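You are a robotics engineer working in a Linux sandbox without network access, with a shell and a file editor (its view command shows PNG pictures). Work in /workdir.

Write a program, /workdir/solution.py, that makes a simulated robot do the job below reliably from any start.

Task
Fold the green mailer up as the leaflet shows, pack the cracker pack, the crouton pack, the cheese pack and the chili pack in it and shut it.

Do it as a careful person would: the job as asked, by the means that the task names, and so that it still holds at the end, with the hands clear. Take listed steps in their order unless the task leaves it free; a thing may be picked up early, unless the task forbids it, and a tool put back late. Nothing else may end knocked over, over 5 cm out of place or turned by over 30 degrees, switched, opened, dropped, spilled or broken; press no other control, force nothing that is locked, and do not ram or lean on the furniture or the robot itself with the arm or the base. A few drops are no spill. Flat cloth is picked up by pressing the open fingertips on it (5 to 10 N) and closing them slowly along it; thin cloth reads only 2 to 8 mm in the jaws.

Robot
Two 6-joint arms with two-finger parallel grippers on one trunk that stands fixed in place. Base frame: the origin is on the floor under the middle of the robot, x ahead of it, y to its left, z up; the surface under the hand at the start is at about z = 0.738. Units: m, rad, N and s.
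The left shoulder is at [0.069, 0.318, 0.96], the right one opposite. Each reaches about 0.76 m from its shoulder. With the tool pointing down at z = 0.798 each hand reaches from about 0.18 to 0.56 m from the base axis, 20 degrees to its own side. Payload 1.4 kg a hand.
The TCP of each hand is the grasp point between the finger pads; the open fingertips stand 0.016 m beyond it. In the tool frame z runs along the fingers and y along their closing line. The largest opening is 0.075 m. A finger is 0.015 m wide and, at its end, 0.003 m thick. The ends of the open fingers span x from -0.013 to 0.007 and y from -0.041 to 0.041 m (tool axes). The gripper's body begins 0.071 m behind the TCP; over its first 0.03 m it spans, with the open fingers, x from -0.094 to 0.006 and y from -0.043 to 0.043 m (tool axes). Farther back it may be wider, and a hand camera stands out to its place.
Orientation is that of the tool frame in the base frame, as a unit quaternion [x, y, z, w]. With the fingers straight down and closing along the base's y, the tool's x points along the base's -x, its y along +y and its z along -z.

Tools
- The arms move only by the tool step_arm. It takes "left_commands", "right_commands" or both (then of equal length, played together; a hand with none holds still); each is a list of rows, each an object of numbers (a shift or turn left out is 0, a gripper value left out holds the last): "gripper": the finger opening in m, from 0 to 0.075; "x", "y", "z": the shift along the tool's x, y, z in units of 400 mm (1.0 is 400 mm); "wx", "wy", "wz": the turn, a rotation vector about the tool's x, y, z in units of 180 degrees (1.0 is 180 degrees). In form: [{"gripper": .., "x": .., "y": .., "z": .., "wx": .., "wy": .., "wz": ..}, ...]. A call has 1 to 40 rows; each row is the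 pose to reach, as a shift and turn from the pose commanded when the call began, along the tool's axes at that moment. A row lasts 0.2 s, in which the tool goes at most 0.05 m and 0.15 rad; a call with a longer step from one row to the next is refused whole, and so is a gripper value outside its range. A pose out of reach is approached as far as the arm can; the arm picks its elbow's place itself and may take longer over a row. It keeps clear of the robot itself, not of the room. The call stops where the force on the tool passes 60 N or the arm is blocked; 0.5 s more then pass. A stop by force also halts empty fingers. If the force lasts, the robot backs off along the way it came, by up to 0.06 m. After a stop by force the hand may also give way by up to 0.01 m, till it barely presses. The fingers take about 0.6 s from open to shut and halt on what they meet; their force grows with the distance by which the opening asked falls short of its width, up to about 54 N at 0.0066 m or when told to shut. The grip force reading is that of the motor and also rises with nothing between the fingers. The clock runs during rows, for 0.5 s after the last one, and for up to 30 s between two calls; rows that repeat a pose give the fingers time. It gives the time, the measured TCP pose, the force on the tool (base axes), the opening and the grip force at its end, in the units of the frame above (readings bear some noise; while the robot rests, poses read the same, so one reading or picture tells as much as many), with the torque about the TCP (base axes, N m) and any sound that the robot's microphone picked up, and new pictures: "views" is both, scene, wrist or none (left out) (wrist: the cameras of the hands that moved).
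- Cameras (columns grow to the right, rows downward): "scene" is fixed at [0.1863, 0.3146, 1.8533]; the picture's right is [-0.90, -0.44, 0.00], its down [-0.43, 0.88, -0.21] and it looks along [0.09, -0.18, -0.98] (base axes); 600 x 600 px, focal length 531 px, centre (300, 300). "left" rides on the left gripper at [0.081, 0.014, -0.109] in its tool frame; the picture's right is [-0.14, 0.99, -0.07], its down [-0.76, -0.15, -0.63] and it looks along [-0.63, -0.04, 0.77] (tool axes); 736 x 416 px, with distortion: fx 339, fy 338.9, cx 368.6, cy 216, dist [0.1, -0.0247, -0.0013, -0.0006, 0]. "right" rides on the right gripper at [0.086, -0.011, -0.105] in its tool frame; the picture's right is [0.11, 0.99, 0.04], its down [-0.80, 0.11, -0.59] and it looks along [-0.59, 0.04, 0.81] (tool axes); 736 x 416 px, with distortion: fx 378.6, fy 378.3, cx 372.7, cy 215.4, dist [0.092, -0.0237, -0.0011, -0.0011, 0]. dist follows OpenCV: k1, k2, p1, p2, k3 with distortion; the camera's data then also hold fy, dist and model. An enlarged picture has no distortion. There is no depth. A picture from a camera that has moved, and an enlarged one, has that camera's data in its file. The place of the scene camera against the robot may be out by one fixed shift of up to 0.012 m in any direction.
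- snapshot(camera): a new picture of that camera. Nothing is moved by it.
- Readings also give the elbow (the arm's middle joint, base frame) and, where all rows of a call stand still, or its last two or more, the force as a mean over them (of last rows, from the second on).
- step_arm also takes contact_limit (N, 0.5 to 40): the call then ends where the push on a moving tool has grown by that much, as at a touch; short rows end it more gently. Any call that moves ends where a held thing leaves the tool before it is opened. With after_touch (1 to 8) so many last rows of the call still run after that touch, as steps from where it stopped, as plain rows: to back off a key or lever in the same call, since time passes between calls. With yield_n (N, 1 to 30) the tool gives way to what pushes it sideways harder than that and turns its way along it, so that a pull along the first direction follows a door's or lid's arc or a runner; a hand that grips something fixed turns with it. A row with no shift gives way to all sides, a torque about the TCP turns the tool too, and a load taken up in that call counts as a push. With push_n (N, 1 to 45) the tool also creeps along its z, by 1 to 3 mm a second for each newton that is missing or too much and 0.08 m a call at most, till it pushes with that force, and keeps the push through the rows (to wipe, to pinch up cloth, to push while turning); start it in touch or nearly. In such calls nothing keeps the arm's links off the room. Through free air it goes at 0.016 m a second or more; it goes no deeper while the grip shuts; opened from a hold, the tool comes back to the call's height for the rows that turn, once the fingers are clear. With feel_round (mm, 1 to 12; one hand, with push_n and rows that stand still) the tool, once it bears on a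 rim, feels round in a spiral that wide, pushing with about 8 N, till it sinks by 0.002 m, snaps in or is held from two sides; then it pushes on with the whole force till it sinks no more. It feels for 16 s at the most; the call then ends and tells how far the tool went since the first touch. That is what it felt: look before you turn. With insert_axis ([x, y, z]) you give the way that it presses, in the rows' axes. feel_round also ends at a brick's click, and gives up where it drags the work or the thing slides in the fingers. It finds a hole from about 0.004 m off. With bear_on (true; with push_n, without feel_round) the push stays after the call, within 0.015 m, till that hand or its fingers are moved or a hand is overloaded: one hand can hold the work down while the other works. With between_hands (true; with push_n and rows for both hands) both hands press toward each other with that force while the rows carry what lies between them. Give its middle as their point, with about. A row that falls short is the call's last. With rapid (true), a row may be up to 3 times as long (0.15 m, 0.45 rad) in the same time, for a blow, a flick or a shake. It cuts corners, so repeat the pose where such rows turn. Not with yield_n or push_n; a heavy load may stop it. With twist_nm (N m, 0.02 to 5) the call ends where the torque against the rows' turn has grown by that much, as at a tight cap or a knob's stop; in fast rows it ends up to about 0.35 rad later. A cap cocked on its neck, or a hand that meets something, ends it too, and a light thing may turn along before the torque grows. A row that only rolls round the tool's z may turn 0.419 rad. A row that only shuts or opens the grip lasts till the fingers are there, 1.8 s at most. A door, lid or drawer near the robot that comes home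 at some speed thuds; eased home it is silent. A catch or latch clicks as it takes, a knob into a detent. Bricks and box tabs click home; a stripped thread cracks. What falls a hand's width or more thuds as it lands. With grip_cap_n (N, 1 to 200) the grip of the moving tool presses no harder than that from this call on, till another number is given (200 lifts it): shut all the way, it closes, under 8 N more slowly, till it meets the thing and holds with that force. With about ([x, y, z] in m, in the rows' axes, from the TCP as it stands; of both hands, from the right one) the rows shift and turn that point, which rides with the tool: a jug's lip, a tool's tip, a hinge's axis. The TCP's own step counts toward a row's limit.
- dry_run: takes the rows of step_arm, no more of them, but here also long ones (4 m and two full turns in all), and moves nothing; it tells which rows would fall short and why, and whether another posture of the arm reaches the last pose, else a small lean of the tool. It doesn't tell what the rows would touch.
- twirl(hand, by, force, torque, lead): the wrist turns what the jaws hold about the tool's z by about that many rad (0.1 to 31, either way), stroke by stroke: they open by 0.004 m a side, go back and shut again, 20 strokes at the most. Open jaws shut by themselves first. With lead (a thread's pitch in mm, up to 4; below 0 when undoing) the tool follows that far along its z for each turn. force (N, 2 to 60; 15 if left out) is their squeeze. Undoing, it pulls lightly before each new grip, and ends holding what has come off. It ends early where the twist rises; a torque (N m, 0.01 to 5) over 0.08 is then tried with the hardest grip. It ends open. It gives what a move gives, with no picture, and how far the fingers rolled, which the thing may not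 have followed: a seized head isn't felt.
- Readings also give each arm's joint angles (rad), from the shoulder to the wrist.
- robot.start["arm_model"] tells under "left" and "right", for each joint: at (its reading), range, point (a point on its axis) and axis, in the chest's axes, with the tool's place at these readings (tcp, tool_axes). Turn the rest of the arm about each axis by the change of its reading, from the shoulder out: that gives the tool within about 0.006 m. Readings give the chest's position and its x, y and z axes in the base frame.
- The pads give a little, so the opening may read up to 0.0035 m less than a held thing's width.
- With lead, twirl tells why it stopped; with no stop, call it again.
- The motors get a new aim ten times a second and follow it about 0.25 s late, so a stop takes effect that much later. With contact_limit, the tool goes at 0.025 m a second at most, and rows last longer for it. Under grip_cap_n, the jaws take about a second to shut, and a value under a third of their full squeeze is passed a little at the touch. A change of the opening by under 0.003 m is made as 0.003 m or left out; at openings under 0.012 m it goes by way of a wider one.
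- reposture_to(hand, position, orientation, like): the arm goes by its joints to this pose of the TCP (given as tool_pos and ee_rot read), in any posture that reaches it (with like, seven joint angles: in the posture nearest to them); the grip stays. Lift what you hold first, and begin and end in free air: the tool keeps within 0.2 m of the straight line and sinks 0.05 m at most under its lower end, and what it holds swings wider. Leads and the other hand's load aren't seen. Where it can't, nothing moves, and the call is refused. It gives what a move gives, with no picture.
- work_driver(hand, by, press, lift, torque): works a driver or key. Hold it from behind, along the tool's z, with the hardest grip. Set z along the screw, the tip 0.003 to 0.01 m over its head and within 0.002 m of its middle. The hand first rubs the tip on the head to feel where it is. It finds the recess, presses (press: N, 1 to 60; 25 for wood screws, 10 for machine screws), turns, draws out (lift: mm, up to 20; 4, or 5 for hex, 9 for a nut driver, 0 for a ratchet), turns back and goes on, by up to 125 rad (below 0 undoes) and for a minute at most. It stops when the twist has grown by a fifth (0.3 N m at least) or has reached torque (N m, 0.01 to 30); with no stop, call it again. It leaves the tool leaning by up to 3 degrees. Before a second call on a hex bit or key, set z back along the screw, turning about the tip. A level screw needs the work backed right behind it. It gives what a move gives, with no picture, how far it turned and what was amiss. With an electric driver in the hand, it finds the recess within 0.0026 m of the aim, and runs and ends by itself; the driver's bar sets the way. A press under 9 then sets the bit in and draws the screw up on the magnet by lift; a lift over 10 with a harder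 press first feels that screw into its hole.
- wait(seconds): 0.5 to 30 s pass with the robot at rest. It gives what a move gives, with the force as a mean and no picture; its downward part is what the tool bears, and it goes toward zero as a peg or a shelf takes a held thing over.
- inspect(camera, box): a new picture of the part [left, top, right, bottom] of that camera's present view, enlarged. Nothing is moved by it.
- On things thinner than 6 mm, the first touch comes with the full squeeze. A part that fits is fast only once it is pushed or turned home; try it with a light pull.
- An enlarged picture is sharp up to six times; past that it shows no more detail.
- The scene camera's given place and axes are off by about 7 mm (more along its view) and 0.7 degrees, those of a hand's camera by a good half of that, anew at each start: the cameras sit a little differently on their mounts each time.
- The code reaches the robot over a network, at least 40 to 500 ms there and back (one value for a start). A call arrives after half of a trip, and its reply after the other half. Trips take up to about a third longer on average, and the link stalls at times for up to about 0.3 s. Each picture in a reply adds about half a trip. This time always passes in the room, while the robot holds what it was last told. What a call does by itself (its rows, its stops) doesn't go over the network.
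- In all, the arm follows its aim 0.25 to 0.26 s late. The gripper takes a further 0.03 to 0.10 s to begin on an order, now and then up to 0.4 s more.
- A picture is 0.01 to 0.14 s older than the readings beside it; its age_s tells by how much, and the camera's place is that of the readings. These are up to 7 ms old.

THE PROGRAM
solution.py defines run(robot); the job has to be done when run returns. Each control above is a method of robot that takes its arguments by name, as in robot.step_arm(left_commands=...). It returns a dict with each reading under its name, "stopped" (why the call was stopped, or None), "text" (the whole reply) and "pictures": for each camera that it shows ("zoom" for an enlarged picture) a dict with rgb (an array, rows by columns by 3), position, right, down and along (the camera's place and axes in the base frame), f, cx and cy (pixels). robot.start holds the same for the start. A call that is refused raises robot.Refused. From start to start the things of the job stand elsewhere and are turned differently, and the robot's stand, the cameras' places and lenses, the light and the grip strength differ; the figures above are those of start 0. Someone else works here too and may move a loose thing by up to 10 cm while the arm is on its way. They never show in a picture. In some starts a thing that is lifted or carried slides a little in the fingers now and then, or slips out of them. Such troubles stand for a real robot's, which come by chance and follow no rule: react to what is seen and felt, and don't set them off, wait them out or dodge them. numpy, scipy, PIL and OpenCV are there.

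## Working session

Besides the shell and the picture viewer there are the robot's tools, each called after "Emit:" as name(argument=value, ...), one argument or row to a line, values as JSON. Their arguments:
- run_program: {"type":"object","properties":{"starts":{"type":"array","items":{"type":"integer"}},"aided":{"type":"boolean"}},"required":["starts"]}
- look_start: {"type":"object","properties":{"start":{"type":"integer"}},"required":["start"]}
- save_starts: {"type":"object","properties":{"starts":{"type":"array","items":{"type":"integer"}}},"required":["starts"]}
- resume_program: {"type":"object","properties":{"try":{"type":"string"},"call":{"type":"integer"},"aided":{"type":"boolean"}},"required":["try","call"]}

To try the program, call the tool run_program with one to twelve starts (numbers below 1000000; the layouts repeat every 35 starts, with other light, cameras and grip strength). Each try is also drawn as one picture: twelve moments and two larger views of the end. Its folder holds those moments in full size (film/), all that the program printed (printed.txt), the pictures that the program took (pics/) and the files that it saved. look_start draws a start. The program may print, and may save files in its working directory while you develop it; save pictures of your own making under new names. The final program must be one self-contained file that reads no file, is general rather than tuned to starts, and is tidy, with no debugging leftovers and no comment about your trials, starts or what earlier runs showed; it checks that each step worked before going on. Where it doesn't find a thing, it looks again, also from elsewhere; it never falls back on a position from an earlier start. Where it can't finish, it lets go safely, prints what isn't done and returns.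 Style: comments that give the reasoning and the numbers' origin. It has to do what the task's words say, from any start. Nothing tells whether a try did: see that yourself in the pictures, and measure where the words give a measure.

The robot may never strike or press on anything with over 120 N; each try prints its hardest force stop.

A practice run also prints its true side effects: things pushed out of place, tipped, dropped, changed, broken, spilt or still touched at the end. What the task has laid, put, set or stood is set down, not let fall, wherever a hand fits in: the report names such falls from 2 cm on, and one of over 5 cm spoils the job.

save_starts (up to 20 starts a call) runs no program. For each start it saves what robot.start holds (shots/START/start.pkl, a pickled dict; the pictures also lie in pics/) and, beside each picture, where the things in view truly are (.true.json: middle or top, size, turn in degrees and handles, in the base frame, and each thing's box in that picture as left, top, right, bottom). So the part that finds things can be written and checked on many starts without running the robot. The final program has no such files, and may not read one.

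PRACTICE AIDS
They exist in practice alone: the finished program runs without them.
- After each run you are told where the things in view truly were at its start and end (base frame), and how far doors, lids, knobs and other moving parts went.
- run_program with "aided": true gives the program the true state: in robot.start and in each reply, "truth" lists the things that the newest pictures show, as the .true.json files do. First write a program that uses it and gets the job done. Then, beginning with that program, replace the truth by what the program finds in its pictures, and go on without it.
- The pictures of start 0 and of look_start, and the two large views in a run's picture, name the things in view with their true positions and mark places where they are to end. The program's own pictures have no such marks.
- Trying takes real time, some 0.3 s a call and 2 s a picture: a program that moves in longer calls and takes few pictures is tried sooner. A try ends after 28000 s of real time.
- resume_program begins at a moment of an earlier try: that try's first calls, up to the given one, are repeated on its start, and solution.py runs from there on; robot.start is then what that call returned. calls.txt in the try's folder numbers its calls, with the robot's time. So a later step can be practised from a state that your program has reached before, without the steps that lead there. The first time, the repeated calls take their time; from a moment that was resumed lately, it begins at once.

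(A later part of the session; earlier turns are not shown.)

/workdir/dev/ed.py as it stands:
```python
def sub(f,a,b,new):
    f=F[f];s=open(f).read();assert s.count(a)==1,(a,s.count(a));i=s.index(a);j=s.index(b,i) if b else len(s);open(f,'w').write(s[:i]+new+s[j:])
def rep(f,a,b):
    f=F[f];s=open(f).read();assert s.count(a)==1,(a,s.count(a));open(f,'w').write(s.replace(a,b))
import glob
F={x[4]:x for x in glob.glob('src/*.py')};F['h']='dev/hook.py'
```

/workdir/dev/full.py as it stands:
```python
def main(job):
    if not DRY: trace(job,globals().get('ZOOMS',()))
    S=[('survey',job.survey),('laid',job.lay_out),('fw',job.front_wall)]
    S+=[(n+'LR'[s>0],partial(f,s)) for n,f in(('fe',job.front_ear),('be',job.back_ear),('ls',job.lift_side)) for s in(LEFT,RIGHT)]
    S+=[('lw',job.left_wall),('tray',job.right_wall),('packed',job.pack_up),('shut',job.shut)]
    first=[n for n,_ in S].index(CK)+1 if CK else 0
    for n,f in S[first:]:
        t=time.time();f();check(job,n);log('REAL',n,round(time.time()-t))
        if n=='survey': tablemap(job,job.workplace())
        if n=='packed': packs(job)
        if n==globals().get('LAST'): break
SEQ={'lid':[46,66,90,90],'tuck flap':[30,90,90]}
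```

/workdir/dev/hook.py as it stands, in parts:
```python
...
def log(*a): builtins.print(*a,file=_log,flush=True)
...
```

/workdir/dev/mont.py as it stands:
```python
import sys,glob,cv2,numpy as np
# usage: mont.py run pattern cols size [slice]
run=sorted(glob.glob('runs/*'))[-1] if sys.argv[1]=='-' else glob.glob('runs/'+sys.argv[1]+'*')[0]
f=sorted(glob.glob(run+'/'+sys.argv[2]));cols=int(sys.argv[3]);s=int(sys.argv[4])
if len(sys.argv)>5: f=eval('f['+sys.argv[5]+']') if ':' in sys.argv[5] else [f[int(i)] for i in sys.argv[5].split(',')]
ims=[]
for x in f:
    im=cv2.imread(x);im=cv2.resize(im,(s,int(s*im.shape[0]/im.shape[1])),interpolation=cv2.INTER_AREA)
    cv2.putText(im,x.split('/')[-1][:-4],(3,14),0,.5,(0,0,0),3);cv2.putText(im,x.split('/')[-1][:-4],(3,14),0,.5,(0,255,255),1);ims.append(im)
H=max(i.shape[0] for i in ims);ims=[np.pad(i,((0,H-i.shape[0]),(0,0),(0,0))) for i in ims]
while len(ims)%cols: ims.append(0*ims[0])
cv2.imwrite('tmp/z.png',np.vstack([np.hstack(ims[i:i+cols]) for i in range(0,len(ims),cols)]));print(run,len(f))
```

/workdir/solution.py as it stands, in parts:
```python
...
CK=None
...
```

Emit:
run_program(
  starts=[8,0,3,1],
  aided=true,
)

```text
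start 8: the program ran to its end; ended at 507 s after 262 calls; force stops 0; side effects: none; picture: runs/061_start8/film.png
truly, at the start (base frame, m): green mailer middle [0.374, 0.178, 0.75], turned -50.0 degrees; cracker pack middle [0.361, -0.101, 0.757], turned 89.0 degrees; green mailer inside top [0.377, 0.18, 0.751], turned -50.0 degrees; crouton pack middle [0.461, 0.555, 0.757], turned -126.0 degrees; cheese pack middle [0.566, 0.522, 0.757], turned -176.0 degrees; chili pack middle [0.421, -0.282, 0.757], turned 89.0 degrees; green mailer left outer wall middle [0.287, 0.281, 0.75], turned to 0.0 degrees (shut 90.0, open 0.0); green mailer left wall top middle [0.265, 0.308, 0.75], turned to 0.0 degrees (shut 90.0, open 0.0); green mailer left front ear middle [0.219, 0.216, 0.75], turned to -0.0 degrees (shut 90.0, open 0.0); green mailer left inner wall middle [0.243, 0.334, 0.75], turned to 0.0 degrees (shut 90.0, open 0.0); green mailer left back ear middle [0.363, 0.337, 0.75], turned to 0.0 degrees (shut 90.0, open 0.0); green mailer front wall middle [0.301, 0.116, 0.75], turned to 0.0 degrees (shut 90.0, open 0.0); green mailer right front ear middle [0.384, 0.019, 0.75], turned to -0.0 degrees (shut 90.0, open 0.0); green mailer back wall middle [0.447, 0.239, 0.75], turned to -0.0 degrees (shut 90.0, open 0.0); green mailer left lid wing middle [0.446, 0.389, 0.75], turned to 0.0 degrees (shut 90.0, open 0.0); green mailer right outer wall middle [0.461, 0.074, 0.75], turned to 0.0 degrees (shut 90.0, open 0.0)
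truly, at the end (base frame, m): green mailer middle [0.4, 0.0, 0.75], turned -105.0 degrees; cracker pack middle [0.427, -0.404, 0.757], turned -16.0 degrees; green mailer inside top [0.404, -0.001, 0.751], turned -105.0 degrees; crouton pack middle [0.461, 0.555, 0.757], turned -126.0 degrees; cheese pack middle [0.566, 0.522, 0.757], turned -176.0 degrees; chili pack middle [0.513, -0.343, 0.757], turned 174.0 degrees; green mailer right front ear middle [0.276, -0.101, 0.75], turned to -0.0 degrees (shut 90.0, open 0.0); green mailer left front ear middle [0.341, 0.148, 0.75], turned to -0.0 degrees (shut 90.0, open 0.0); green mailer right inner wall middle [0.349, -0.198, 0.75], turned to 0.0 degrees (shut 90.0, open 0.0); green mailer right wall top middle [0.357, -0.164, 0.75], turned to 0.0 degrees (shut 90.0, open 0.0); green mailer right outer wall middle [0.366, -0.131, 0.75], turned to 0.0 degrees (shut 90.0, open 0.0); green mailer front wall middle [0.308, 0.024, 0.75], turned to 0.3 degrees (shut 90.0, open 0.0); green mailer left outer wall middle [0.434, 0.131, 0.75], turned to 0.0 degrees (shut 90.0, open 0.0); green mailer left wall top middle [0.442, 0.164, 0.75], turned to 0.0 degrees (shut 90.0, open 0.0); green mailer left inner wall middle [0.451, 0.198, 0.75], turned to 0.0 degrees (shut 90.0, open 0.0); green mailer right back ear middle [0.459, -0.148, 0.75], turned to 0.8 degrees (shut 90.0, open 0.0)
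truly, parts that move: green mailer left outer wall turns from 90 (shut) to 0 (open) degrees: 0 at the start, -0.1 to 0.2 on the way, 0 at the end; green mailer left wall top turns from 90 (shut) to 0 (open) degrees: 0 at the start, 0 to 0 on the way, 0 at the end; green mailer left front ear turns from 90 (shut) to 0 (open) degrees: -0 at the start, -0 to 0.4 on the way, -0 at the end; green mailer left inner wall turns from 90 (shut) to 0 (open) degrees: 0 at the start, 0 to 0 on the way, 0 at the end; green mailer left back ear turns from 90 (shut) to 0 (open) degrees: 0 at the start, 0 to 0.1 on the way, 0 at the end; green mailer front wall turns from 90 (shut) to 0 (open) degrees: 0 at the start, -1.7 to 12 on the way, 0.3 at the end; green mailer right front ear turns from 90 (shut) to 0 (open) degrees: -0 at the start, -0 to 0.1 on the way, -0 at the end; green mailer back wall turns from 90 (shut) to 0 (open) degrees: -0 at the start, -1.3 to 9.6 on the way, -0 at the end

start 0: the program ran to its end; ended at 1702 s after 791 calls; force stops 0; side effects: tb box left dust is still touched; tb box flap is still touched; picture: runs/061_start0/film.png
truly, at the start (base frame, m): green mailer middle [0.286, 0.143, 0.739], turned -90.0 degrees; cracker pack middle [0.243, 0.603, 0.747], turned -112.0 degrees; green mailer inside top [0.29, 0.143, 0.741], turned -90.0 degrees; crouton pack middle [0.355, -0.247, 0.747], turned -5.0 degrees; cheese pack middle [0.346, 0.575, 0.746], turned -138.0 degrees; chili pack middle [0.416, -0.067, 0.746], turned -116.0 degrees; dome lid middle [0.338, 0.795, 0.746], turned 132.0 degrees; wooden taster spoon middle [0.215, 0.905, 0.785], turned -88.0 degrees; green mailer right inner wall middle [0.287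, -0.061, 0.739], turned to 0.0 degrees (shut 90.0, open 0.0); wooden taster spoon middle [0.212, 0.953, 0.785], turned -88.0 degrees; green mailer left inner wall middle [0.286, 0.347, 0.739], turned to 0.0 degrees (shut 90.0, open 0.0); green mailer right wall top middle [0.287, -0.027, 0.739], turned to 0.0 degrees (shut 90.0, open 0.0); green mailer left wall top middle [0.286, 0.313, 0.739], turned to 0.0 degrees (shut 90.0, open 0.0); spoon holder middle [0.211, 0.977, 0.749], turned -88.0 degrees; dome lid middle [0.473, 0.822, 0.746], turned 85.0 degrees; green mailer right outer wall middle [0.287, 0.008, 0.739], turned to 0.0 degrees (shut 90.0, open 0.0)
truly, at the end (base frame, m): green mailer middle [0.454, -0.03, 0.752], turned -91.0 degrees; cracker pack middle [0.487, 0.025, 0.759], turned 88.0 degrees; green mailer inside top [0.458, -0.03, 0.754], turned -91.0 degrees; crouton pack middle [0.49, -0.049, 0.766], turned 88.0 degrees; cheese pack middle [0.435, 0.035, 0.755], turned -92.0 degrees; chili pack middle [0.431, -0.027, 0.761], turned 89.0 degrees; green mailer left lid wing middle [0.454, 0.07, 0.836], turned to 90.0 degrees (shut 90.0, open 0.0); green mailer left wall top middle [0.454, 0.076, 0.805], turned to 89.2 degrees (shut 90.0, open 0.0); green mailer left inner wall middle [0.455, 0.069, 0.775], turned to 90.1 degrees (shut 90.0, open 0.0); green mailer left outer wall middle [0.455, 0.076, 0.774], turned to 89.6 degrees (shut 90.0, open 0.0); green mailer lid middle [0.469, -0.02, 0.86], turned to 42.7 degrees (shut 90.0, open 0.0); green mailer front wall middle [0.389, -0.026, 0.78], turned to 89.5 degrees (shut 90.0, open 0.0); green mailer tuck flap middle [0.404, -0.013, 0.923], turned to -1.7 degrees (shut 90.0, open 0.0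); green mailer back wall middle [0.516, -0.028, 0.786], turned to 91.2 degrees (shut 90.0, open 0.0); green mailer right lid wing middle [0.449, -0.114, 0.853], turned to 87.6 degrees (shut 90.0, open 0.0); green mailer right wall top middle [0.449, -0.124, 0.824], turned to 90.9 degrees (shut 90.0, open 0.0)
truly, parts that move: green mailer right inner wall turns from 90 (shut) to 0 (open) degrees: 0 at the start, -0.2 to 110.7 on the way, 88.4 at the end; green mailer left inner wall turns from 90 (shut) to 0 (open) degrees: 0 at the start, -0.2 to 111.5 on the way, 90.1 at the end; green mailer right wall top turns from 90 (shut) to 0 (open) degrees: 0 at the start, 0 to 99.1 on the way, 90.9 at the end; green mailer left wall top turns from 90 (shut) to 0 (open) degrees: 0 at the start, 0 to 90.5 on the way, 89.2 at the end; green mailer right outer wall turns from 90 (shut) to 0 (open) degrees: 0 at the start, 0 to 92.8 on the way, 89.5 at the end; green mailer left outer wall turns from 90 (shut) to 0 (open) degrees: 0 at the start, 0 to 91.5 on the way, 89.6 at the end; green mailer left front ear turns from 90 (shut) to 0 (open) degrees: -0 at the start, -3 to 163.8 on the way, 89.6 at the end; green mailer left back ear turns from 90 (shut) to 0 (open) degrees: 0 at the start, 0 to 161.4 on the way, 89.6 at the end

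start 3: the program ran to its end; ended at 504 s after 252 calls; force stops 0; side effects: none; picture: runs/061_start3/film.png
truly, at the start (base frame, m): green mailer middle [0.469, 0.107, 0.741], turned -72.0 degrees; cracker pack middle [0.674, 0.51, 0.749], turned 86.0 degrees; green mailer inside top [0.473, 0.108, 0.742], turned -72.0 degrees; crouton pack middle [0.458, 0.436, 0.749], turned -21.0 degrees; cheese pack middle [0.515, -0.216, 0.748], turned 59.0 degrees; chili pack middle [0.656, -0.097, 0.747], turned -171.0 degrees; green mailer left inner wall middle [0.407, 0.301, 0.741], turned to 0.0 degrees (shut 90.0, open 0.0); green mailer left wall top middle [0.417, 0.269, 0.741], turned to 0.0 degrees (shut 90.0, open 0.0); green mailer left outer wall middle [0.428, 0.235, 0.741], turned to 0.0 degrees (shut 90.0, open 0.0); green mailer left front ear middle [0.34, 0.201, 0.741], turned to -0.0 degrees (shut 90.0, open 0.0); green mailer left back ear middle [0.519, 0.258, 0.741], turned to 0.0 degrees (shut 90.0, open 0.0); green mailer front wall middle [0.378, 0.078, 0.741], turned to 0.0 degrees (shut 90.0, open 0.0); green mailer left lid wing middle [0.615, 0.275, 0.741], turned to 0.0 degrees (shut 90.0, open 0.0); green mailer back wall middle [0.56, 0.136, 0.741], turned to -0.0 degrees (shut 90.0, open 0.0); green mailer lid middle [0.649, 0.164, 0.741], turned to -0.0 degrees (shut 90.0, open 0.0); green mailer right front ear middle [0.418, -0.044, 0.741], turned to -0.0 degrees (shut 90.0, open 0.0)
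truly, at the end (base frame, m): green mailer middle [0.46, 0.013, 0.741], turned -152.0 degrees; cracker pack middle [0.674, 0.51, 0.749], turned 86.0 degrees; green mailer inside top [0.462, 0.01, 0.742], turned -152.0 degrees; crouton pack middle [0.458, 0.436, 0.749], turned -21.0 degrees; cheese pack middle [0.446, -0.366, 0.748], turned -10.0 degrees; chili pack middle [0.554, -0.368, 0.747], turned 173.0 degrees; green mailer right inner wall middle [0.28, -0.082, 0.74], turned to -0.8 degrees (shut 90.0, open 0.0); green mailer right wall top middle [0.31, -0.066, 0.741], turned to -1.1 degrees (shut 90.0, open 0.0); green mailer right back ear middle [0.39, -0.13, 0.741], turned to 1.1 degrees (shut 90.0, open 0.0); green mailer right front ear middle [0.303, 0.037, 0.741], turned to 0.4 degrees (shut 90.0, open 0.0); green mailer right outer wall middle [0.341, -0.05, 0.741], turned to -0.0 degrees (shut 90.0, open 0.0); green mailer front wall middle [0.416, 0.097, 0.741], turned to 0.2 degrees (shut 90.0, open 0.0); green mailer right lid wing middle [0.447, -0.209, 0.741], turned to -0.0 degrees (shut 90.0, open 0.0); green mailer left front ear middle [0.53, 0.156, 0.741], turned to 1.2 degrees (shut 90.0, open 0.0); green mailer back wall middle [0.505, -0.071, 0.741], turned to 0.1 degrees (shut 90.0, open 0.0); green mailer lid middle [0.549, -0.154, 0.741], turned to -0.2 degrees (shut 90.0, open 0.0)
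truly, parts that move: green mailer left inner wall turns from 90 (shut) to 0 (open) degrees: 0 at the start, 0 to 0 on the way, 0 at the end; green mailer left wall top turns from 90 (shut) to 0 (open) degrees: 0 at the start, 0 to 0 on the way, -0 at the end; green mailer left outer wall turns from 90 (shut) to 0 (open) degrees: 0 at the start, 0 to 0.5 on the way, 0.1 at the end; green mailer left front ear turns from 90 (shut) to 0 (open) degrees: -0 at the start, -0 to 1.2 on the way, 1.2 at the end; green mailer left back ear turns from 90 (shut) to 0 (open) degrees: 0 at the start, 0 to 0.6 on the way, 0.4 at the end; green mailer front wall turns from 90 (shut) to 0 (open) degrees: 0 at the start, 0 to 10.7 on the way, 0.2 at the end; green mailer left lid wing turns from 90 (shut) to 0 (open) degrees: 0 at the start, 0 to 0 on the way, 0 at the end; green mailer back wall turns from 90 (shut) to 0 (open) degrees: -0 at the start, -0 to 8.3 on the way, 0.1 at the end

start 1: the program ran to its end; ended at 170 s after 92 calls; force stops 0; side effects: tb box hangs over the edge; picture: runs/061_start1/film.png
truly, at the start (base frame, m): green mailer middle [0.351, 0.107, 0.749], turned -67.0 degrees; cracker pack middle [0.536, -0.257, 0.756], turned 66.0 degrees; green mailer inside top [0.355, 0.109, 0.751], turned -67.0 degrees; crouton pack middle [0.457, 0.395, 0.756], turned 153.0 degrees; cheese pack middle [0.299, 0.473, 0.756], turned -127.0 degrees; chili pack middle [0.622, 0.021, 0.756], turned 104.0 degrees; green mailer left inner wall middle [0.273, 0.296, 0.749], turned to 0.0 degrees (shut 90.0, open 0.0); green mailer left wall top middle [0.286, 0.264, 0.749], turned to 0.0 degrees (shut 90.0, open 0.0); green mailer left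 outer wall middle [0.299, 0.232, 0.749], turned to 0.0 degrees (shut 90.0, open 0.0); green mailer left back ear middle [0.389, 0.262, 0.749], turned to 0.0 degrees (shut 90.0, open 0.0); green mailer left front ear middle [0.215, 0.19, 0.749], turned to -0.0 degrees (shut 90.0, open 0.0); green mailer left lid wing middle [0.483, 0.287, 0.749], turned to 0.0 degrees (shut 90.0, open 0.0); green mailer back wall middle [0.439, 0.144, 0.749], turned to -0.0 degrees (shut 90.0, open 0.0); green mailer front wall middle [0.263, 0.071, 0.749], turned to 0.0 degrees (shut 90.0, open 0.0); green mailer lid middle [0.526, 0.18, 0.749], turned to 0.0 degrees (shut 90.0, open 0.0); green mailer tuck flap middle [0.609, 0.214, 0.749], turned to -0.0 degrees (shut 90.0, open 0.0)
truly, at the end (base frame, m): green mailer middle [0.224, 0.172, 0.749], turned -26.0 degrees; cracker pack middle [0.536, -0.257, 0.756], turned 66.0 degrees; crouton pack middle [0.358, 0.508, 0.756], turned 95.0 degrees; cheese pack middle [0.262, 0.494, 0.756], turned -137.0 degrees; chili pack middle [0.437, 0.241, 0.756], turned 62.0 degrees; green mailer right lid wing middle [0.411, 0.294, 0.749], turned to 0.0 degrees (shut 90.0, open 0.0); green mailer right back ear middle [0.381, 0.201, 0.749], turned to 0.0 degrees (shut 90.0, open 0.0); green mailer lid middle [0.306, 0.343, 0.749], turned to -0.0 degrees (shut 90.0, open 0.0); green mailer back wall middle [0.266, 0.259, 0.749], turned to -0.0 degrees (shut 90.0, open 0.0); green mailer tuck flap middle [0.346, 0.424, 0.749], turned to 0.0 degrees (shut 90.0, open 0.0); green mailer right wall top middle [0.377, 0.099, 0.749], turned to 0.0 degrees (shut 90.0, open 0.0); green mailer right outer wall middle [0.346, 0.114, 0.749], turned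 to 0.0 degrees (shut 90.0, open 0.0); green mailer right inner wall middle [0.408, 0.084, 0.749], turned to -0.0 degrees (shut 90.0, open 0.0); green mailer left lid wing middle [0.203, 0.394, 0.749], turned to 0.0 degrees (shut 90.0, open 0.0); green mailer right front ear middle [0.299, 0.032, 0.749], turned to 0.0 degrees (shut 90.0, open 0.0); leaflet middle [0.763, 0.306, 0.88], turned -79.0 degrees
truly, parts that move: green mailer left inner wall turns from 90 (shut) to 0 (open) degrees: 0 at the start, 0 to 0 on the way, 0 at the end; green mailer left wall top turns from 90 (shut) to 0 (open) degrees: 0 at the start, 0 to 0 on the way, 0 at the end; green mailer left outer wall turns from 90 (shut) to 0 (open) degrees: 0 at the start, 0 to 0 on the way, 0 at the end; green mailer left back ear turns from 90 (shut) to 0 (open) degrees: 0 at the start, 0 to 0 on the way, 0 at the end; green mailer left front ear turns from 90 (shut) to 0 (open) degrees: -0 at the start, -0 to -0 on the way, -0 at the end; green mailer left lid wing turns from 90 (shut) to 0 (open) degrees: 0 at the start, 0 to 0 on the way, 0 at the end; green mailer back wall turns from 90 (shut) to 0 (open) degrees: -0 at the start, -0 to -0 on the way, -0 at the end; green mailer front wall turns from 90 (shut) to 0 (open) degrees: 0 at the start, 0 to 0 on the way, 0 at the end
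```

```bash
cd /workdir; for r in $(ls -d runs/* | tail -4); do echo $r; grep -E "REAL|TROUBLE|Error|^real" $r/log.txt | tr '\n' ' '; echo; done
```

```text
runs/061_start0
REAL survey 87 REAL laid 228 REAL fw 415 REAL feL 70 REAL feR 65 REAL beL 106 REAL beR 74 REAL lsL 81 REAL lsR 84 REAL lw 495 REAL tray 114 REAL packed 313 TROUBLE the lid's wings won't enter the tray real 2276 cpu 52 
runs/061_start1
REAL survey 85 TROUBLE a pack won't be picked up real 178 cpu 17 
runs/061_start3
REAL survey 79 REAL laid 166 TROUBLE the front wall won't stay folded real 571 cpu 30 
runs/061_start8
REAL survey 77 REAL laid 185 TROUBLE the front wall won't stay folded real 543 cpu 32 
```

```bash
cd /workdir; for s in 8 3 0; do sed -n '/CK laid/,/CK fw/p' runs/061_start$s/log.txt | cut -c1-130 | head -11; echo; done; grep -A8 -m1 hold_down runs/030*/log.txt | cut -c1-130
```

```text
CK laid #161 t=289 est(378.6 2.3 -89.5) d(-1.6 0.7 -2.7 0.5) tilt0 
REAL laid 185
 #165 hold_down:6 r tip[23 25 -8] off[5 -5 -11] w0 F[-0.7 0.3 -32.2] d(-2 -2 0) 
LOOK 0.1s #167 t=302 est(377.6 2.6 -89.7) d(-0.6 1.4 -2.7 0.7) tilt0 
 #171 prise:14 l tip[-26 -98 2] off[-1 -1 -2] w74 F[0.1 0.2 -2.6] d(-1 -1 1) 
   > 172 stopped in row 24 (left hand): the arm was blocked (arm near the other arm); the commanded pose is now the measured one
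 #174 prise:15 l tip[-29 -92 10] off[0 0 0] w74 F[0. -0.1 -0.2] d(-1 -3 1) 
LOOK 0.2s #177 t=319 est(376.6 4.4 -89.3) d(-1.6 -0.4 -2.7 0.3) tilt0 
 #181 prise:14 l tip[-27 -99 2] off[-2 -2 -1] w74 F[0.1 -0.1 -0.8] d(0 -2 0) 
 #183 prise:15 l tip[-30 -70 46] off[-5 -3 -5] w74 F[0.5 -0.1 1.9] d(0 5 -3) TILT3 bw=2
LOOK 0.3s #186 t=338 est(383.8 3.7 -92.3) d(-2.8 0.3 -1.7 0.3) tilt3 fw=0/6 bw=3/0 

CK laid #146 t=270 est(426.5 0.3 -91.1) d(8.5 -1.3 -3.2 -0.9) tilt0 
REAL laid 166
 #150 hold_down:6 r tip[23 26 -10] off[5 -4 -13] w0 F[-0.5 0.2 -31. ] d(1 9 -1) 
LOOK 0.1s #152 t=284 est(426.4 -0.2 -91.3) d(8.6 -0.8 -3.2 -0.7) tilt0 
 #158 prise:14 l tip[-26 -99 0] off[-1 -3 -3] w75 F[-0.1 -0.2 0.5] d(1 9 -1) 
   > 159 left hand out of reach, approached as far as the arm can: row 14 (row 14: the arm would meet the other arm; short by 0.00
 #161 prise:15 l tip[-26 -86 1] off[-16 -56 -18] w75 F[0.4 8.7 -1.3] d(1 9 -1) 
LOOK 0.2s #164 t=303 est(426.5 0.3 -91.2) d(8.5 -1.3 -3.2 -0.8) tilt0 fw=1/2 
   > 165 left hand out of reach, approached as far as the arm can: row 7 (row 7: the arm would meet the other arm; short by 0.004 
 #169 prise:14 l tip[-25 -98 1] off[0 -1 -3] w75 F[0.1 0.4 -2.7] d(1 8 -1) 
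   > 170 left hand out of reach, approached as far as the arm can: row 6 (row 6: the arm would meet the other arm; short by 0.003 

CK laid #174 t=378 est(341.9 5.2 -89.1) d(-4.9 -0.2 -0.6 0.1) tilt0 
REAL laid 228
 #178 hold_down:6 r tip[22 25 -5] off[4 -5 -8] w0 F[-0.3 0.3 -32.6] d(-2 -6 0) 
LOOK 0.1s #180 t=394 est(342.2 5.7 -89.1) d(-6.2 1.3 -0.6 0.1) tilt0 
 #186 prise:14 l tip[-26 -97 4] off[-1 0 1] w75 F[0.1 0.1 -2.4] d(-1 -6 0) 
 #187 prise:15 l tip[-25 -67 50] off[0 0 -1] w75 F[0. -0.2 -0.4] d(-1 -5 0) fw=12
LOOK 0.2s #190 t=417 est(342.7 7.4 -89.7) d(-5.7 -0.4 -0.6 0.7) tilt0 fw=12/12 
   > 191 left hand out of reach, approached as far as the arm can: row 6 (row 6: the arm would meet the robot's body; short by 0.0
   > 193 left hand out of reach, approached as far as the arm can: row 3 (row 3: the arm would meet the robot's body; short by 0.0
   > 196 left hand out of reach, approached as far as the arm can: row 3 (row 3: the arm would meet the robot's body; short by 0.0
 #197 fold_over:15 l tip[-24 -135 17] off[-2 0 -1] w0 F[0.3 -0.1 -0. ] d(0 -6 1) fw=12

 #132 hold_down:5 r tip[3 -8 -2] off[3 -3 -5] w0 F[-0.8 0.4 -25.6] d(-2 -1 1) 
LOOK 0.3s #134 t=259 est(365.9 1.9 -87.3) d(0.1 2.1 -3.1 1.3) tilt0 
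 #138 prise:14 l tip[-27 -85 2] off[-2 5 0] w75 F[0.3 6.3 1.1] d(-2 0 1) 
 #139 prise:16 l tip[-19 -26 51] off[6 41 1] w75 F[0.1 -0.9 2.9] d(-2 2 0) 
LOOK 0.2s #142 t=274 est(369.3 3.0 -87.4) d(-1.3 1.0 -3.1 0.4) tilt0 fw=0/3 
 #147 prise:14 l tip[-24 -86 2] off[1 4 0] w75 F[0.1 7.3 -3.5] d(-1 -1 0) 
 #148 prise:16 l tip[-14 -22 51] off[11 45 4] w75 F[0. 0. -0.4] d(0 3 0) 
LOOK 0.2s #151 t=290 est(373.9 2.3 -87.7) d(-1.9 0.7 -3.1 0.7) tilt0 
 #154 prise:14 l tip[-26 -86 2] off[-1 3 0] w75 F[0.1 6.8 -0.7] d(-1 -2 1) 
```

```bash
cd /workdir && sed -n '1,/CK fw/p' runs/030*/log.txt | grep -E "LOOK|hold_down" | cut -c1-110; echo; sed -n '/CK laid/,/CK fw/p' runs/061_start0/log.txt | grep -E "LOOK| > " | sed 's/out of reach, approached as far as the arm can//' | cut -c1-110 | tail -n +6; grep -E "LOOK| > " runs/061_start8/log.txt | sed 's/out of reach, approached as far as the arm can//'| cut -c1-120 | tail -n +4; ls runs/061_start8/film
```

```text
 #132 hold_down:5 r tip[3 -8 -2] off[3 -3 -5] w0 F[-0.8 0.4 -25.6] d(-2 -1 1) 
LOOK 0.3s #134 t=259 est(365.9 1.9 -87.3) d(0.1 2.1 -3.1 1.3) tilt0 
LOOK 0.2s #142 t=274 est(369.3 3.0 -87.4) d(-1.3 1.0 -3.1 0.4) tilt0 fw=0/3 
LOOK 0.2s #151 t=290 est(373.9 2.3 -87.7) d(-1.9 0.7 -3.1 0.7) tilt0 
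LOOK 0.3s #158 t=305 est(375.5 2.1 -88.1) d(-1.5 0.9 -3.1 1.1) tilt0 fw=7/8 
LOOK 0.2s #165 t=320 est(379.4 1.5 -88.6) d(-1.4 1.5 -3.1 0.6) tilt0 fw=16/17 
 #170 hold_down:5 r tip[27 34 -1] off[2 -1 -4] w0 F[-0. 0.4 -24.7] d(0 -7 2) fw=15
LOOK 0.2s #172 t=333 est(374.3 0.1 -88.2) d(-2.3 0.9 -3.1 1.2) tilt0 fw=15/15 
LOOK 0.2s #193 t=371 est(377.3 -0.7 -87.7) d(-4.3 2.7 -3.1 -0.3) tilt0 fw=79/77 
LOOK 0.2s #214 t=408 est(376.9 -0.2 -88.0) d(-3.9 2.2 -3.1 -0.0) tilt0 fw=82/80 rfe=-1/0 

LOOK 0.2s #203 t=445 est(343.3 7.0 -89.6) d(-6.3 0.0 -0.6 0.6) tilt0 fw=12/12 
   > 204 left hand : row 6 (row 6: the arm would meet the robot's body; short by 0.037 m and 
   > 206 left hand : row 3 (row 3: the arm would meet the robot's body; short by 0.01 m and 0
   > 209 left hand : row 3 (row 3: the arm would meet the robot's body; short by 0.005 m and 
LOOK 0.2s #216 t=473 est(343.6 7.4 -89.7) d(-6.6 -0.4 -0.6 0.7) tilt0 fw=12/12 
   > 217 left hand : row 6 (row 6: the arm would meet the robot's body; short by 0.038 m and 
   > 219 left hand : row 3 (row 3: the arm would meet the robot's body; short by 0.009 m and 
   > 222 left hand : row 3 (row 3: the arm would meet the robot's body; short by 0.004 m and 
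LOOK 0.2s #229 t=501 est(343.7 6.8 -89.6) d(-6.7 0.2 -0.6 0.6) tilt0 fw=12/11 
LOOK 0.2s #236 t=520 est(343.5 6.8 -89.5) d(-6.5 0.2 -0.6 0.5) tilt0 fw=16/16 
   > 237 left hand : row 6 (row 6: the arm would meet the robot's body; short by 0.036 m and 
   > 239 left hand : row 3 (row 3: the arm would meet the robot's body; short by 0.007 m and 
   > 242 left hand : row 3 (row 3: the arm would meet the robot's body; short by 0.003 m and 
LOOK 0.3s #249 t=548 est(360.0 5.4 -91.6) d(-5.0 -0.4 -0.6 0.6) tilt0 fw=14/17 
   > 250 left hand : row 6 (row 6: the arm would meet the robot's body; short by 0.014 m and 
LOOK 0.3s #261 t=575 est(360.1 5.4 -91.6) d(-5.1 -0.4 -0.6 0.6) tilt0 fw=79/72 rfe=-1/0 
LOOK 0.2s #271 t=598 est(360.2 4.0 -91.5) d(-5.2 1.0 -0.6 0.5) tilt0 fw=80/72 rfe=-1/0 
LOOK 0.3s #283 t=622 est(360.7 4.9 -91.4) d(-5.7 0.1 -0.6 0.4) tilt0 fw=80/72 rfe=-1/0 
LOOK 0.2s #292 t=644 est(360.4 5.4 -91.6) d(-5.4 -0.4 -0.6 0.6) tilt0 fw=81/72 rfe=-1/0 
LOOK 0.2s #177 t=319 est(376.6 4.4 -89.3) d(-1.6 -0.4 -2.7 0.3) tilt0 
LOOK 0.3s #186 t=338 est(383.8 3.7 -92.3) d(-2.8 0.3 -1.7 0.3) tilt3 fw=0/6 bw=3/0 
LOOK 0.3s #194 t=357 est(393.3 4.2 -95.8) d(-7.3 1.8 -0.7 0.8) tilt5 fw=1/7 bw=3/0 l=2/0 
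LOOK 0.2s #203 t=376 est(394.2 4.1 -98.1) d(-6.2 2.9 -0.7 1.1) tilt5 fw=1/9 bw=3/0 l=2/0 
LOOK 0.3s #213 t=397 est(393.9 5.9 -101.0) d(-4.9 2.1 -0.7 1.0) tilt5 fw=1/9 bw=4/0 l=2/0 
LOOK 0.2s #222 t=417 est(376.8 11.2 -99.7) d(-1.8 -0.2 -2.7 0.7) tilt1 fw=-0/2 
LOOK 0.2s #231 t=438 est(388.5 6.4 -103.2) d(-2.5 0.6 -2.7 0.2) tilt3 fw=0/5 bw=2/0 
LOOK 0.3s #241 t=459 est(396.8 7.1 -106.0) d(-1.8 -0.1 -2.7 1.0) tilt0 
LOOK 0.3s #250 t=480 est(401.4 3.7 -105.4) d(-1.4 -0.7 -2.7 0.4) tilt0 
LOOK 0.2s #260 t=502 est(401.3 -0.3 -104.9) d(-1.3 0.3 -2.7 -0.1) tilt0 
00_0s.png
01_27s.png
02_55s.png
03_82s.png
04_104s.png
05_134s.png
06_175s.png
07_219s.png
08_279s.png
09_333s.png
10_413s.png
11_507s.png
```

View /workdir/runs/061_start8/film.png

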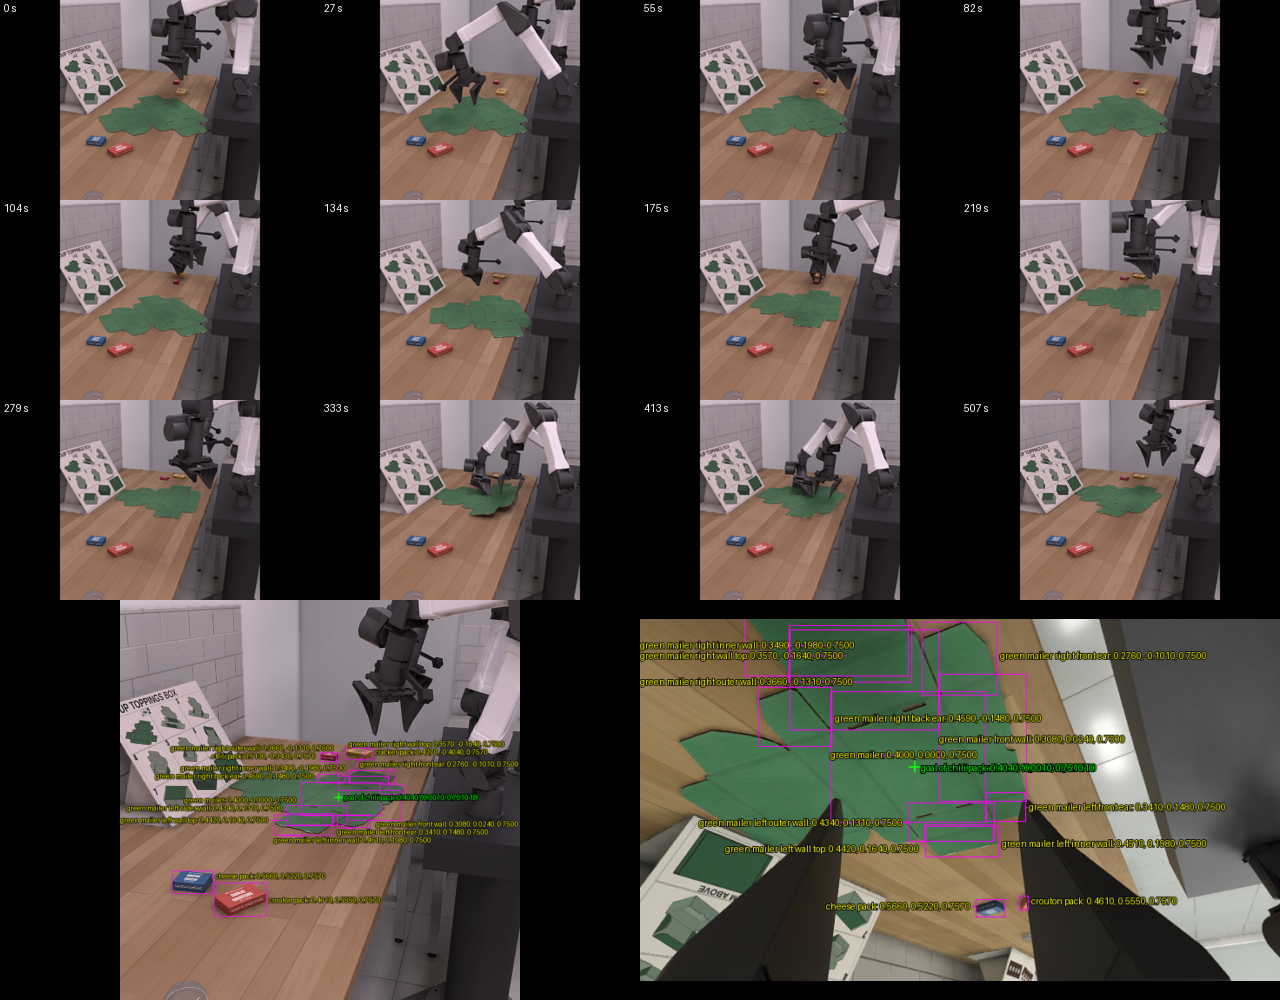

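```bash
cd /workdir && cat > dev/sec.sh <<'E'
#!/bin/bash
# sec.sh run_start from to : part of a log
sed -n "/CK $2 /,/CK $3 /p" runs/${1/_/_start}/log.txt | sed 's/out of reach, approached as far as the arm can//; s/the commanded pose is now the measured one//' | (if [ -n "$T" ]; then sed -E 's/ (bw|fw|[lr](be|fe|iw|ow|wt))=[-0-9?\/]*//g'; else cat; fi) | (if [ -n "$K" ]; then sed -E "s/ ($K)=[-0-9?\/]*//g"; else cat; fi) | grep -vE "${V:-^REAL}" | cut -c1-${W:-150}
E
K='r(be|fe|iw|ow|wt)' V='back_wall|let_go|ease_back' bash dev/sec.sh 061_0 lsR lw; T=1 bash dev/sec.sh 061_0 packed shut; cut -c1-200 runs/061_start1/log.txt
```

```text
CK lsR #462 t=1045 est(367.4 -5.3 -90.9) d(-8.4 0.3 -0.6 -0.1) tilt0 fw=81/78 lfe=94/87 lbe=?/94 low=43/45 lwt=29/25 liw=1/0 
REAL lsR 84
LOOK 1.1s #465 t=1047 est(365.3 -5.8 -91.1) d(-6.3 0.8 -0.6 0.1) tilt0 fw=81/80 lfe=94/87 lbe=?/94 low=43/45 lwt=29/23 liw=1/4 
 #472 pinch:3 l tip[-100 95 36] off[0 1 2] w2 F[0.3 -0.1 -1.7] d(0 -6 0) fw=81 lbe=91 lfe=94 liw=1 low=43 lwt=29
 #479 pinch:3 r tip[100 95 34] off[0 1 0] w2 F[-0. -0.1 -0.1] d(0 -6 0) lbe=91 low=43 lwt=29
 #483 pinch:3 l tip[-100 57 48] off[0 1 1] w2 F[0.1 -0.2 -0.6] d(0 -7 0) lbe=91 liw=1 low=43 lwt=29
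 #486 pinch:3 r tip[99 55 45] off[-1 -1 -1] w2 F[0.1 0.2 0.9] d(-3 -7 0) lbe=91 liw=1 low=43 lwt=29
 #490 pinch:3 l tip[-99 23 26] off[1 1 1] w2 F[0.2 0.5 -1.5] d(-4 -1 -3) lbe=95 lfe=94 liw=1 low=43 lwt=29
 #493 pinch:3 r tip[100 21 25] off[0 -2 0] w2 F[0.1 0. -0.2] d(-3 4 -1) lbe=92 lfe=93 liw=1 low=43 lwt=29
 #496 pin_ears:12 r tip[96 35 20] off[-3 -1 9] w30 F[-1.8 6.2 -18.8] d(-5 11 2) TILT4 lbe=91 lfe=91 liw=1 low=43 lwt=29
 #513 pinch:3 r tip[100 26 16] off[1 -8 -6] w2 F[0.7 1.2 -7.3] d(-4 3 -3) lbe=93 lfe=92 liw=1 low=43 lwt=29
LOOK 0.5s #518 t=1146 est(402.9 2.9 -93.4) d(-4.9 2.1 -0.6 1.4) tilt0 fw=88/64 bw=81/77 l=-1/0 lfe=?/87 lbe=93/94 low=?/45 lwt=?/23 liw=?/4 rlw=-1/0 
LOOK 1.1s #525 t=1157 est(401.7 2.2 -91.4) d(-6.7 1.8 -0.6 0.4) tilt0 fw=81/65 bw=?/45 lfe=92/87 lbe=?/94 low=43/44 lwt=29/29 liw=1/-3 
 #530 pinch:3 l tip[-101 51 45] off[-1 -2 -1] w2 F[0.2 0.3 1.1] d(-2 -7 0) bw=44 fw=81 lbe=90 lfe=92 liw=1 low=43 lwt=29
 #538 pinch:3 r tip[100 54 48] off[0 1 3] w2 F[-0.1 -0.2 -1.6] d(-2 -6 0) lbe=91 lfe=92 liw=1 low=43 lwt=29
 #542 pinch:3 l tip[-102 20 23] off[-2 -2 -2] w2 F[-0.1 -1.1 2.6] d(-3 1 -1) lbe=92 lfe=92 liw=1 low=41 lwt=28
 #545 pinch:3 r tip[100 23 27] off[0 0 2] w2 F[-0.1 0.1 -0.8] d(-2 5 0) lbe=91 lfe=92 liw=1 low=41 lwt=28
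 #548 pin_ears:12 r tip[100 31 17] off[1 -4 6] w30 F[-2. 6.1 -17.2] d(-10 26 5) TILT9 lbe=90 lfe=90 liw=1 low=41 lwt=28
 #568 pinch:3 r tip[103 33 19] off[4 -2 0] w2 F[-0.9 0.6 -9.4] d(-5 18 3) lbe=89 lfe=88 liw=1 low=41 lwt=28
LOOK 0.4s #573 t=1243 est(419.9 5.7 -88.6) d(-6.9 -0.7 -0.6 2.6) tilt0 fw=86/86 bw=83/78 l=-1/0 lfe=88/87 lbe=?/94 low=?/44 lwt=?/29 liw=?/-3 rlw=-1/0
 #576 roll_side:17 l tip[-248 25 38] off[1 0 0] w60 F[-1.1 -1.1 1.5] d(0 -7 3) bw=83 fw=86 liw=1 lwt=28 rlw=-1
 #578 roll_side:18 l tip[-77 33 32] off[7 8 12] w42 F[0.9 -0.4 -3.4] d(5 -0 1) lbe=94 lfe=96 liw=68 low=91 lwt=72
   > 579 stopped in row 20 (left hand): the held thing left the tool; 
 #582 move:46 l tip[-96 30 19] off[4 5 7] w8 F[0.6 1.4 -19. ] d(6 1 1) lbe=90 lfe=90 liw=110 low=90 lwt=70
 #582 roll_side:20 l tip[-96 30 19] off[4 5 7] w8 F[0.6 1.4 -19. ] d(6 1 1) lbe=90 lfe=90 liw=110 low=90 lwt=70
 #583 roll_side:21 l tip[-95 25 12] off[0 0 0] w20 F[-0.3 -0.5 -25.1] d(5 1 1) lbe=90 lfe=90 liw=109 low=90 lwt=70
 #584 roll_side:20 l tip[-96 32 20] off[4 7 8] w8 F[1.2 2.3 -22. ] d(6 1 -0) lbe=90 lfe=90 liw=112 low=90 lwt=69
 #585 roll_side:21 l tip[-96 26 12] off[-1 1 0] w20 F[-0.4 -1.4 -30.4] d(5 1 -0) lbe=90 lfe=90 liw=90 low=89 lwt=79
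 #586 roll_side:20 l tip[-96 32 19] off[4 7 7] w9 F[0.3 -0.2 -17.3] d(4 1 -0) lbe=90 lfe=90 liw=110 low=90 lwt=70
   > 587 heard: click, click
 #587 roll_side:21 l tip[-97 26 10] off[-1 1 -2] w20 F[-0.7 -2.3 -33.5] d(4 1 -0) lbe=90 lfe=90 liw=92 low=90 lwt=88
 #588 roll_side:23 l tip[-97 34 19] off[3 9 7] w9 F[0.6 -0.2 -14.2] d(4 1 -0) lbe=90 lfe=90 liw=90 low=90 lwt=90
CK lw #592 t=1310 est(419.9 5.7 -88.6) d(1.1 -3.7 -0.6 -0.4) tilt0 fw=87/90 bw=86/90 lfe=90/90 lbe=90/90 low=90/90 lwt=90/90 liw=90/90 
CK packed #770 t=1650 est(440.0 42.1 -73.6) d(-9.0 0.9 -0.6 -0.4) tilt0 l=-0/-2 
   P 770  che[-41 -27  10] 1 t0 chi[ 31 -29  10] -0 t0 cra[-38  25  11] 2 t0 cro[35 28 11] 1 t0
   > LIMIT 771 right 0 [ 19.3  67.2  13.8 100.1 -36.  -88.2] go
   > LIMIT 772 right 0 [ 19.3  71.1  13.8  96.2 -36.  -88.1] go
   > LIMIT 773 right 0 [ 19.3  72.1  12.4  97.6 -36.  -88.4] go
   > LIMIT 774 right 0 [ 19.2  72.6  12.4  97.6 -36.  -88.6] go
   > LIMIT 775 right 0 [ 19.3  70.9  12.4  97.6 -36.1 -88.2] go
   > LIMIT 776 right 0 [ 19.3  71.9  12.4  96.6 -36.1 -88.2] go
 #776 take_wing:3 r tip[129 60 121] off[1 -7 -24] w36 F[2.2 -4.7 6.9] d(-3 -8 -0)
   > LIMIT 777 right 0 [ 19.3  71.9  12.4  96.6 -36.1 -88.2] go
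 #777 pinch:3 r tip[128 59 120] off[-1 -8 -25] w2 F[1.8 -3.8 5. ] d(-3 -8 1)
 #780 take_wing:3 l tip[-127 67 145] off[2 1 1] w36 F[-0.3 -0. -0.1] d(-3 -7 1)
 #781 pinch:3 l tip[-127 69 144] off[1 2 -1] w2 F[-0.5 -0.4 0.9] d(-6 -8 -2) llw=3 rlw=-3
   > LIMIT 782 right 0 [ 19.3  71.7  12.5  95.  -35.8 -88.1] both
 #782 both:1 l tip[-79 23 148] off[10 -5 3] w2 F[-2.3 0.5 2.4] d(22 -12 2) TILT4 llw=92 l=-3 rlw=96
 #783 both:1 l tip[-76 -9 118] off[13 -2 2] w2 F[-2.6 -2.5 1.3] d(21 -13 -2) TILT4 llw=94 rlw=95
 #784 both:1 l tip[-84 -17 98] off[7 5 15] w3 F[-0.1 1. -8.1] d(5 -15 -5) llw=97 rlw=88
 #785 leave_wing:2 r tip[95 -17 78] off[-1 4 0] w12 F[-0.5 -1.1 1.9] d(5 -8 -1) TILT1 llw=94 rlw=88
 #786 leave_wing:3 r tip[153 -48 136] off[-53 -8 -12] w13 F[11.7 -6.3 8.9] d(76 -16 1) TILT14 llw=88 rlw=88
   > 787 stopped in row 6 (left hand): the held thing left the tool; 
 #789 move:46 r tip[177 -180 230] off[-1 1 0] w75 F[-0.2 0.3 -0.9] d(30 -6 -1) TILT6 llw=90 l=43 tf=-2
LOOK 0.3s #791 t=1701 est(469.4 -18.1 -89.4) d(-15.4 -11.9 -0.6 -1.6) tilt6 l=43/33 tf=-2/0 llw=90/89 rlw=?/89 
TROUBLE the lid's wings won't enter the tray
real 2276 cpu 52
 #1 survey:2 l tip[-355 -133 243] off[1 -1 1] w75 F[-0. 0.1 -0.6] d(-107 -49 23) 
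 #40 sweep:4 l tip[-392 10 228] off[0 1 0] w75 F[-0.1 -0. -0.3] d(14 3 -2) 
 #43 sweep:4 l tip[-246 33 228] off[1 -1 0] w75 F[-0.1 -0. 0.7] d(14 3 -2) 
 #46 sweep:4 l tip[-118 -39 228] off[2 1 0] w75 F[-0.1 0.1 -1.2] d(14 3 -2) 
CK survey #50 t=89 est(342.4 117.9 -64.8) d(8.6 -10.9 -4.1 -2.2) tilt0 
REAL survey 85
table yaw 14 edge 229 leaflet 714 goal 395 0 -90 packs [array([275., 484.,  56.,  73.,  49.]), array([437., 412., 157.,  83.,  60.]), array([648., 201.,  99.,  76.,  39.]), array([615.,  50., 135.,  8
 #51 approach:7 l tip[138 213 98] off[-1 0 3] w75 F[-0.1 -0.2 0.4] d(14 3 -2) 
 #53 approach:7 l tip[142 216 88] off[0 -2 -4] w75 F[-0.5 -0.5 0.9] d(14 3 -2) 
 #55 draw_near:7 l tip[134 209 3] off[-1 -5 -9] w0 F[-1.7 -0.5 0.6] d(7 4 1) 
 #57 approach:7 l tip[140 212 89] off[1 -2 -3] w75 F[0.6 1. -1. ] d(6 4 1) 
 #59 approach:7 l tip[121 231 99] off[1 0 4] w75 F[-0.2 -0.1 -0. ] d(6 4 1) 
 #61 draw_near:7 l tip[109 226 4] off[-3 -4 -8] w0 F[-1.1 -0.4 0.3] d(-2 3 5) 
 #63 approach:7 l tip[120 235 93] off[-1 -1 -3] w75 F[-0.4 -0.4 0.9] d(-3 2 6) 
 #65 approach:7 l tip[94 258 92] off[0 0 -4] w75 F[-0.2 -0.3 0.7] d(-3 2 6) 
 #67 draw_near:7 l tip[78 244 8] off[-4 -3 -4] w0 F[-0.3 0.2 -1.7] d(-30 -13 16) 
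   > LIMIT 68 left 2 [-23.1  75.9  14.2  75.3  -1.1  77.4] go
 #69 approach:7 l tip[96 258 93] off[1 -1 -3] w75 F[-0. 0.1 -0. ] d(-30 -14 16) 
 #71 approach:7 l tip[22 242 96] off[2 0 -4] w75 F[-0. 0.2 -0.5] d(-30 -14 16) 
 #73 draw_near:7 l tip[-8 211 6] off[-4 -5 -6] w0 F[-0.7 -0.3 -0.3] d(-67 -39 28) 
 #75 approach:7 l tip[20 239 102] off[-1 1 2] w74 F[0. -0.1 0. ] d(-67 -39 28) 
 #77 approach:7 l tip[-63 207 99] off[-2 -1 -1] w74 F[0.3 0.1 0. ] d(-67 -39 28) 
 #79 draw_near:7 l tip[-91 178 8] off[-2 -3 -4] w0 F[-0.6 -0.3 -0.6] d(-97 -79 39) 
 #81 approach:7 l tip[-65 200 101] off[-2 -1 1] w75 F[0.2 -0.2 0.4] d(-98 -79 39) 
 #83 approach:7 l tip[-137 155 98] off[1 -1 -2] w75 F[-0.3 -0.1 0.2] d(-98 -79 39) 
 #85 draw_near:7 l tip[-161 168 7] off[-6 -6 -5] w0 F[-0.1 0. 0.5] d(-98 -79 40) 
 #87 approach:7 l tip[-140 157 98] off[-1 0 -2] w75 F[0.1 -0.4 0.6] d(-98 -79 40) 
 #89 approach:7 l tip[-168 188 99] off[-1 1 -1] w75 F[0.2 -1. 1.4] d(-98 -79 40) 
 #91 draw_near:7 l tip[-115 154 12] off[1 1 0] w0 F[0.5 -0.8 -1.7] d(-99 -84 39) 
TROUBLE a pack won't be picked up
real 178 cpu 17
```

```bash
cd /workdir && python3 dev/mont.py 061_start1 'pics/*t.png' 4 350 22:38
```

```text
runs/061_start1 16
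```

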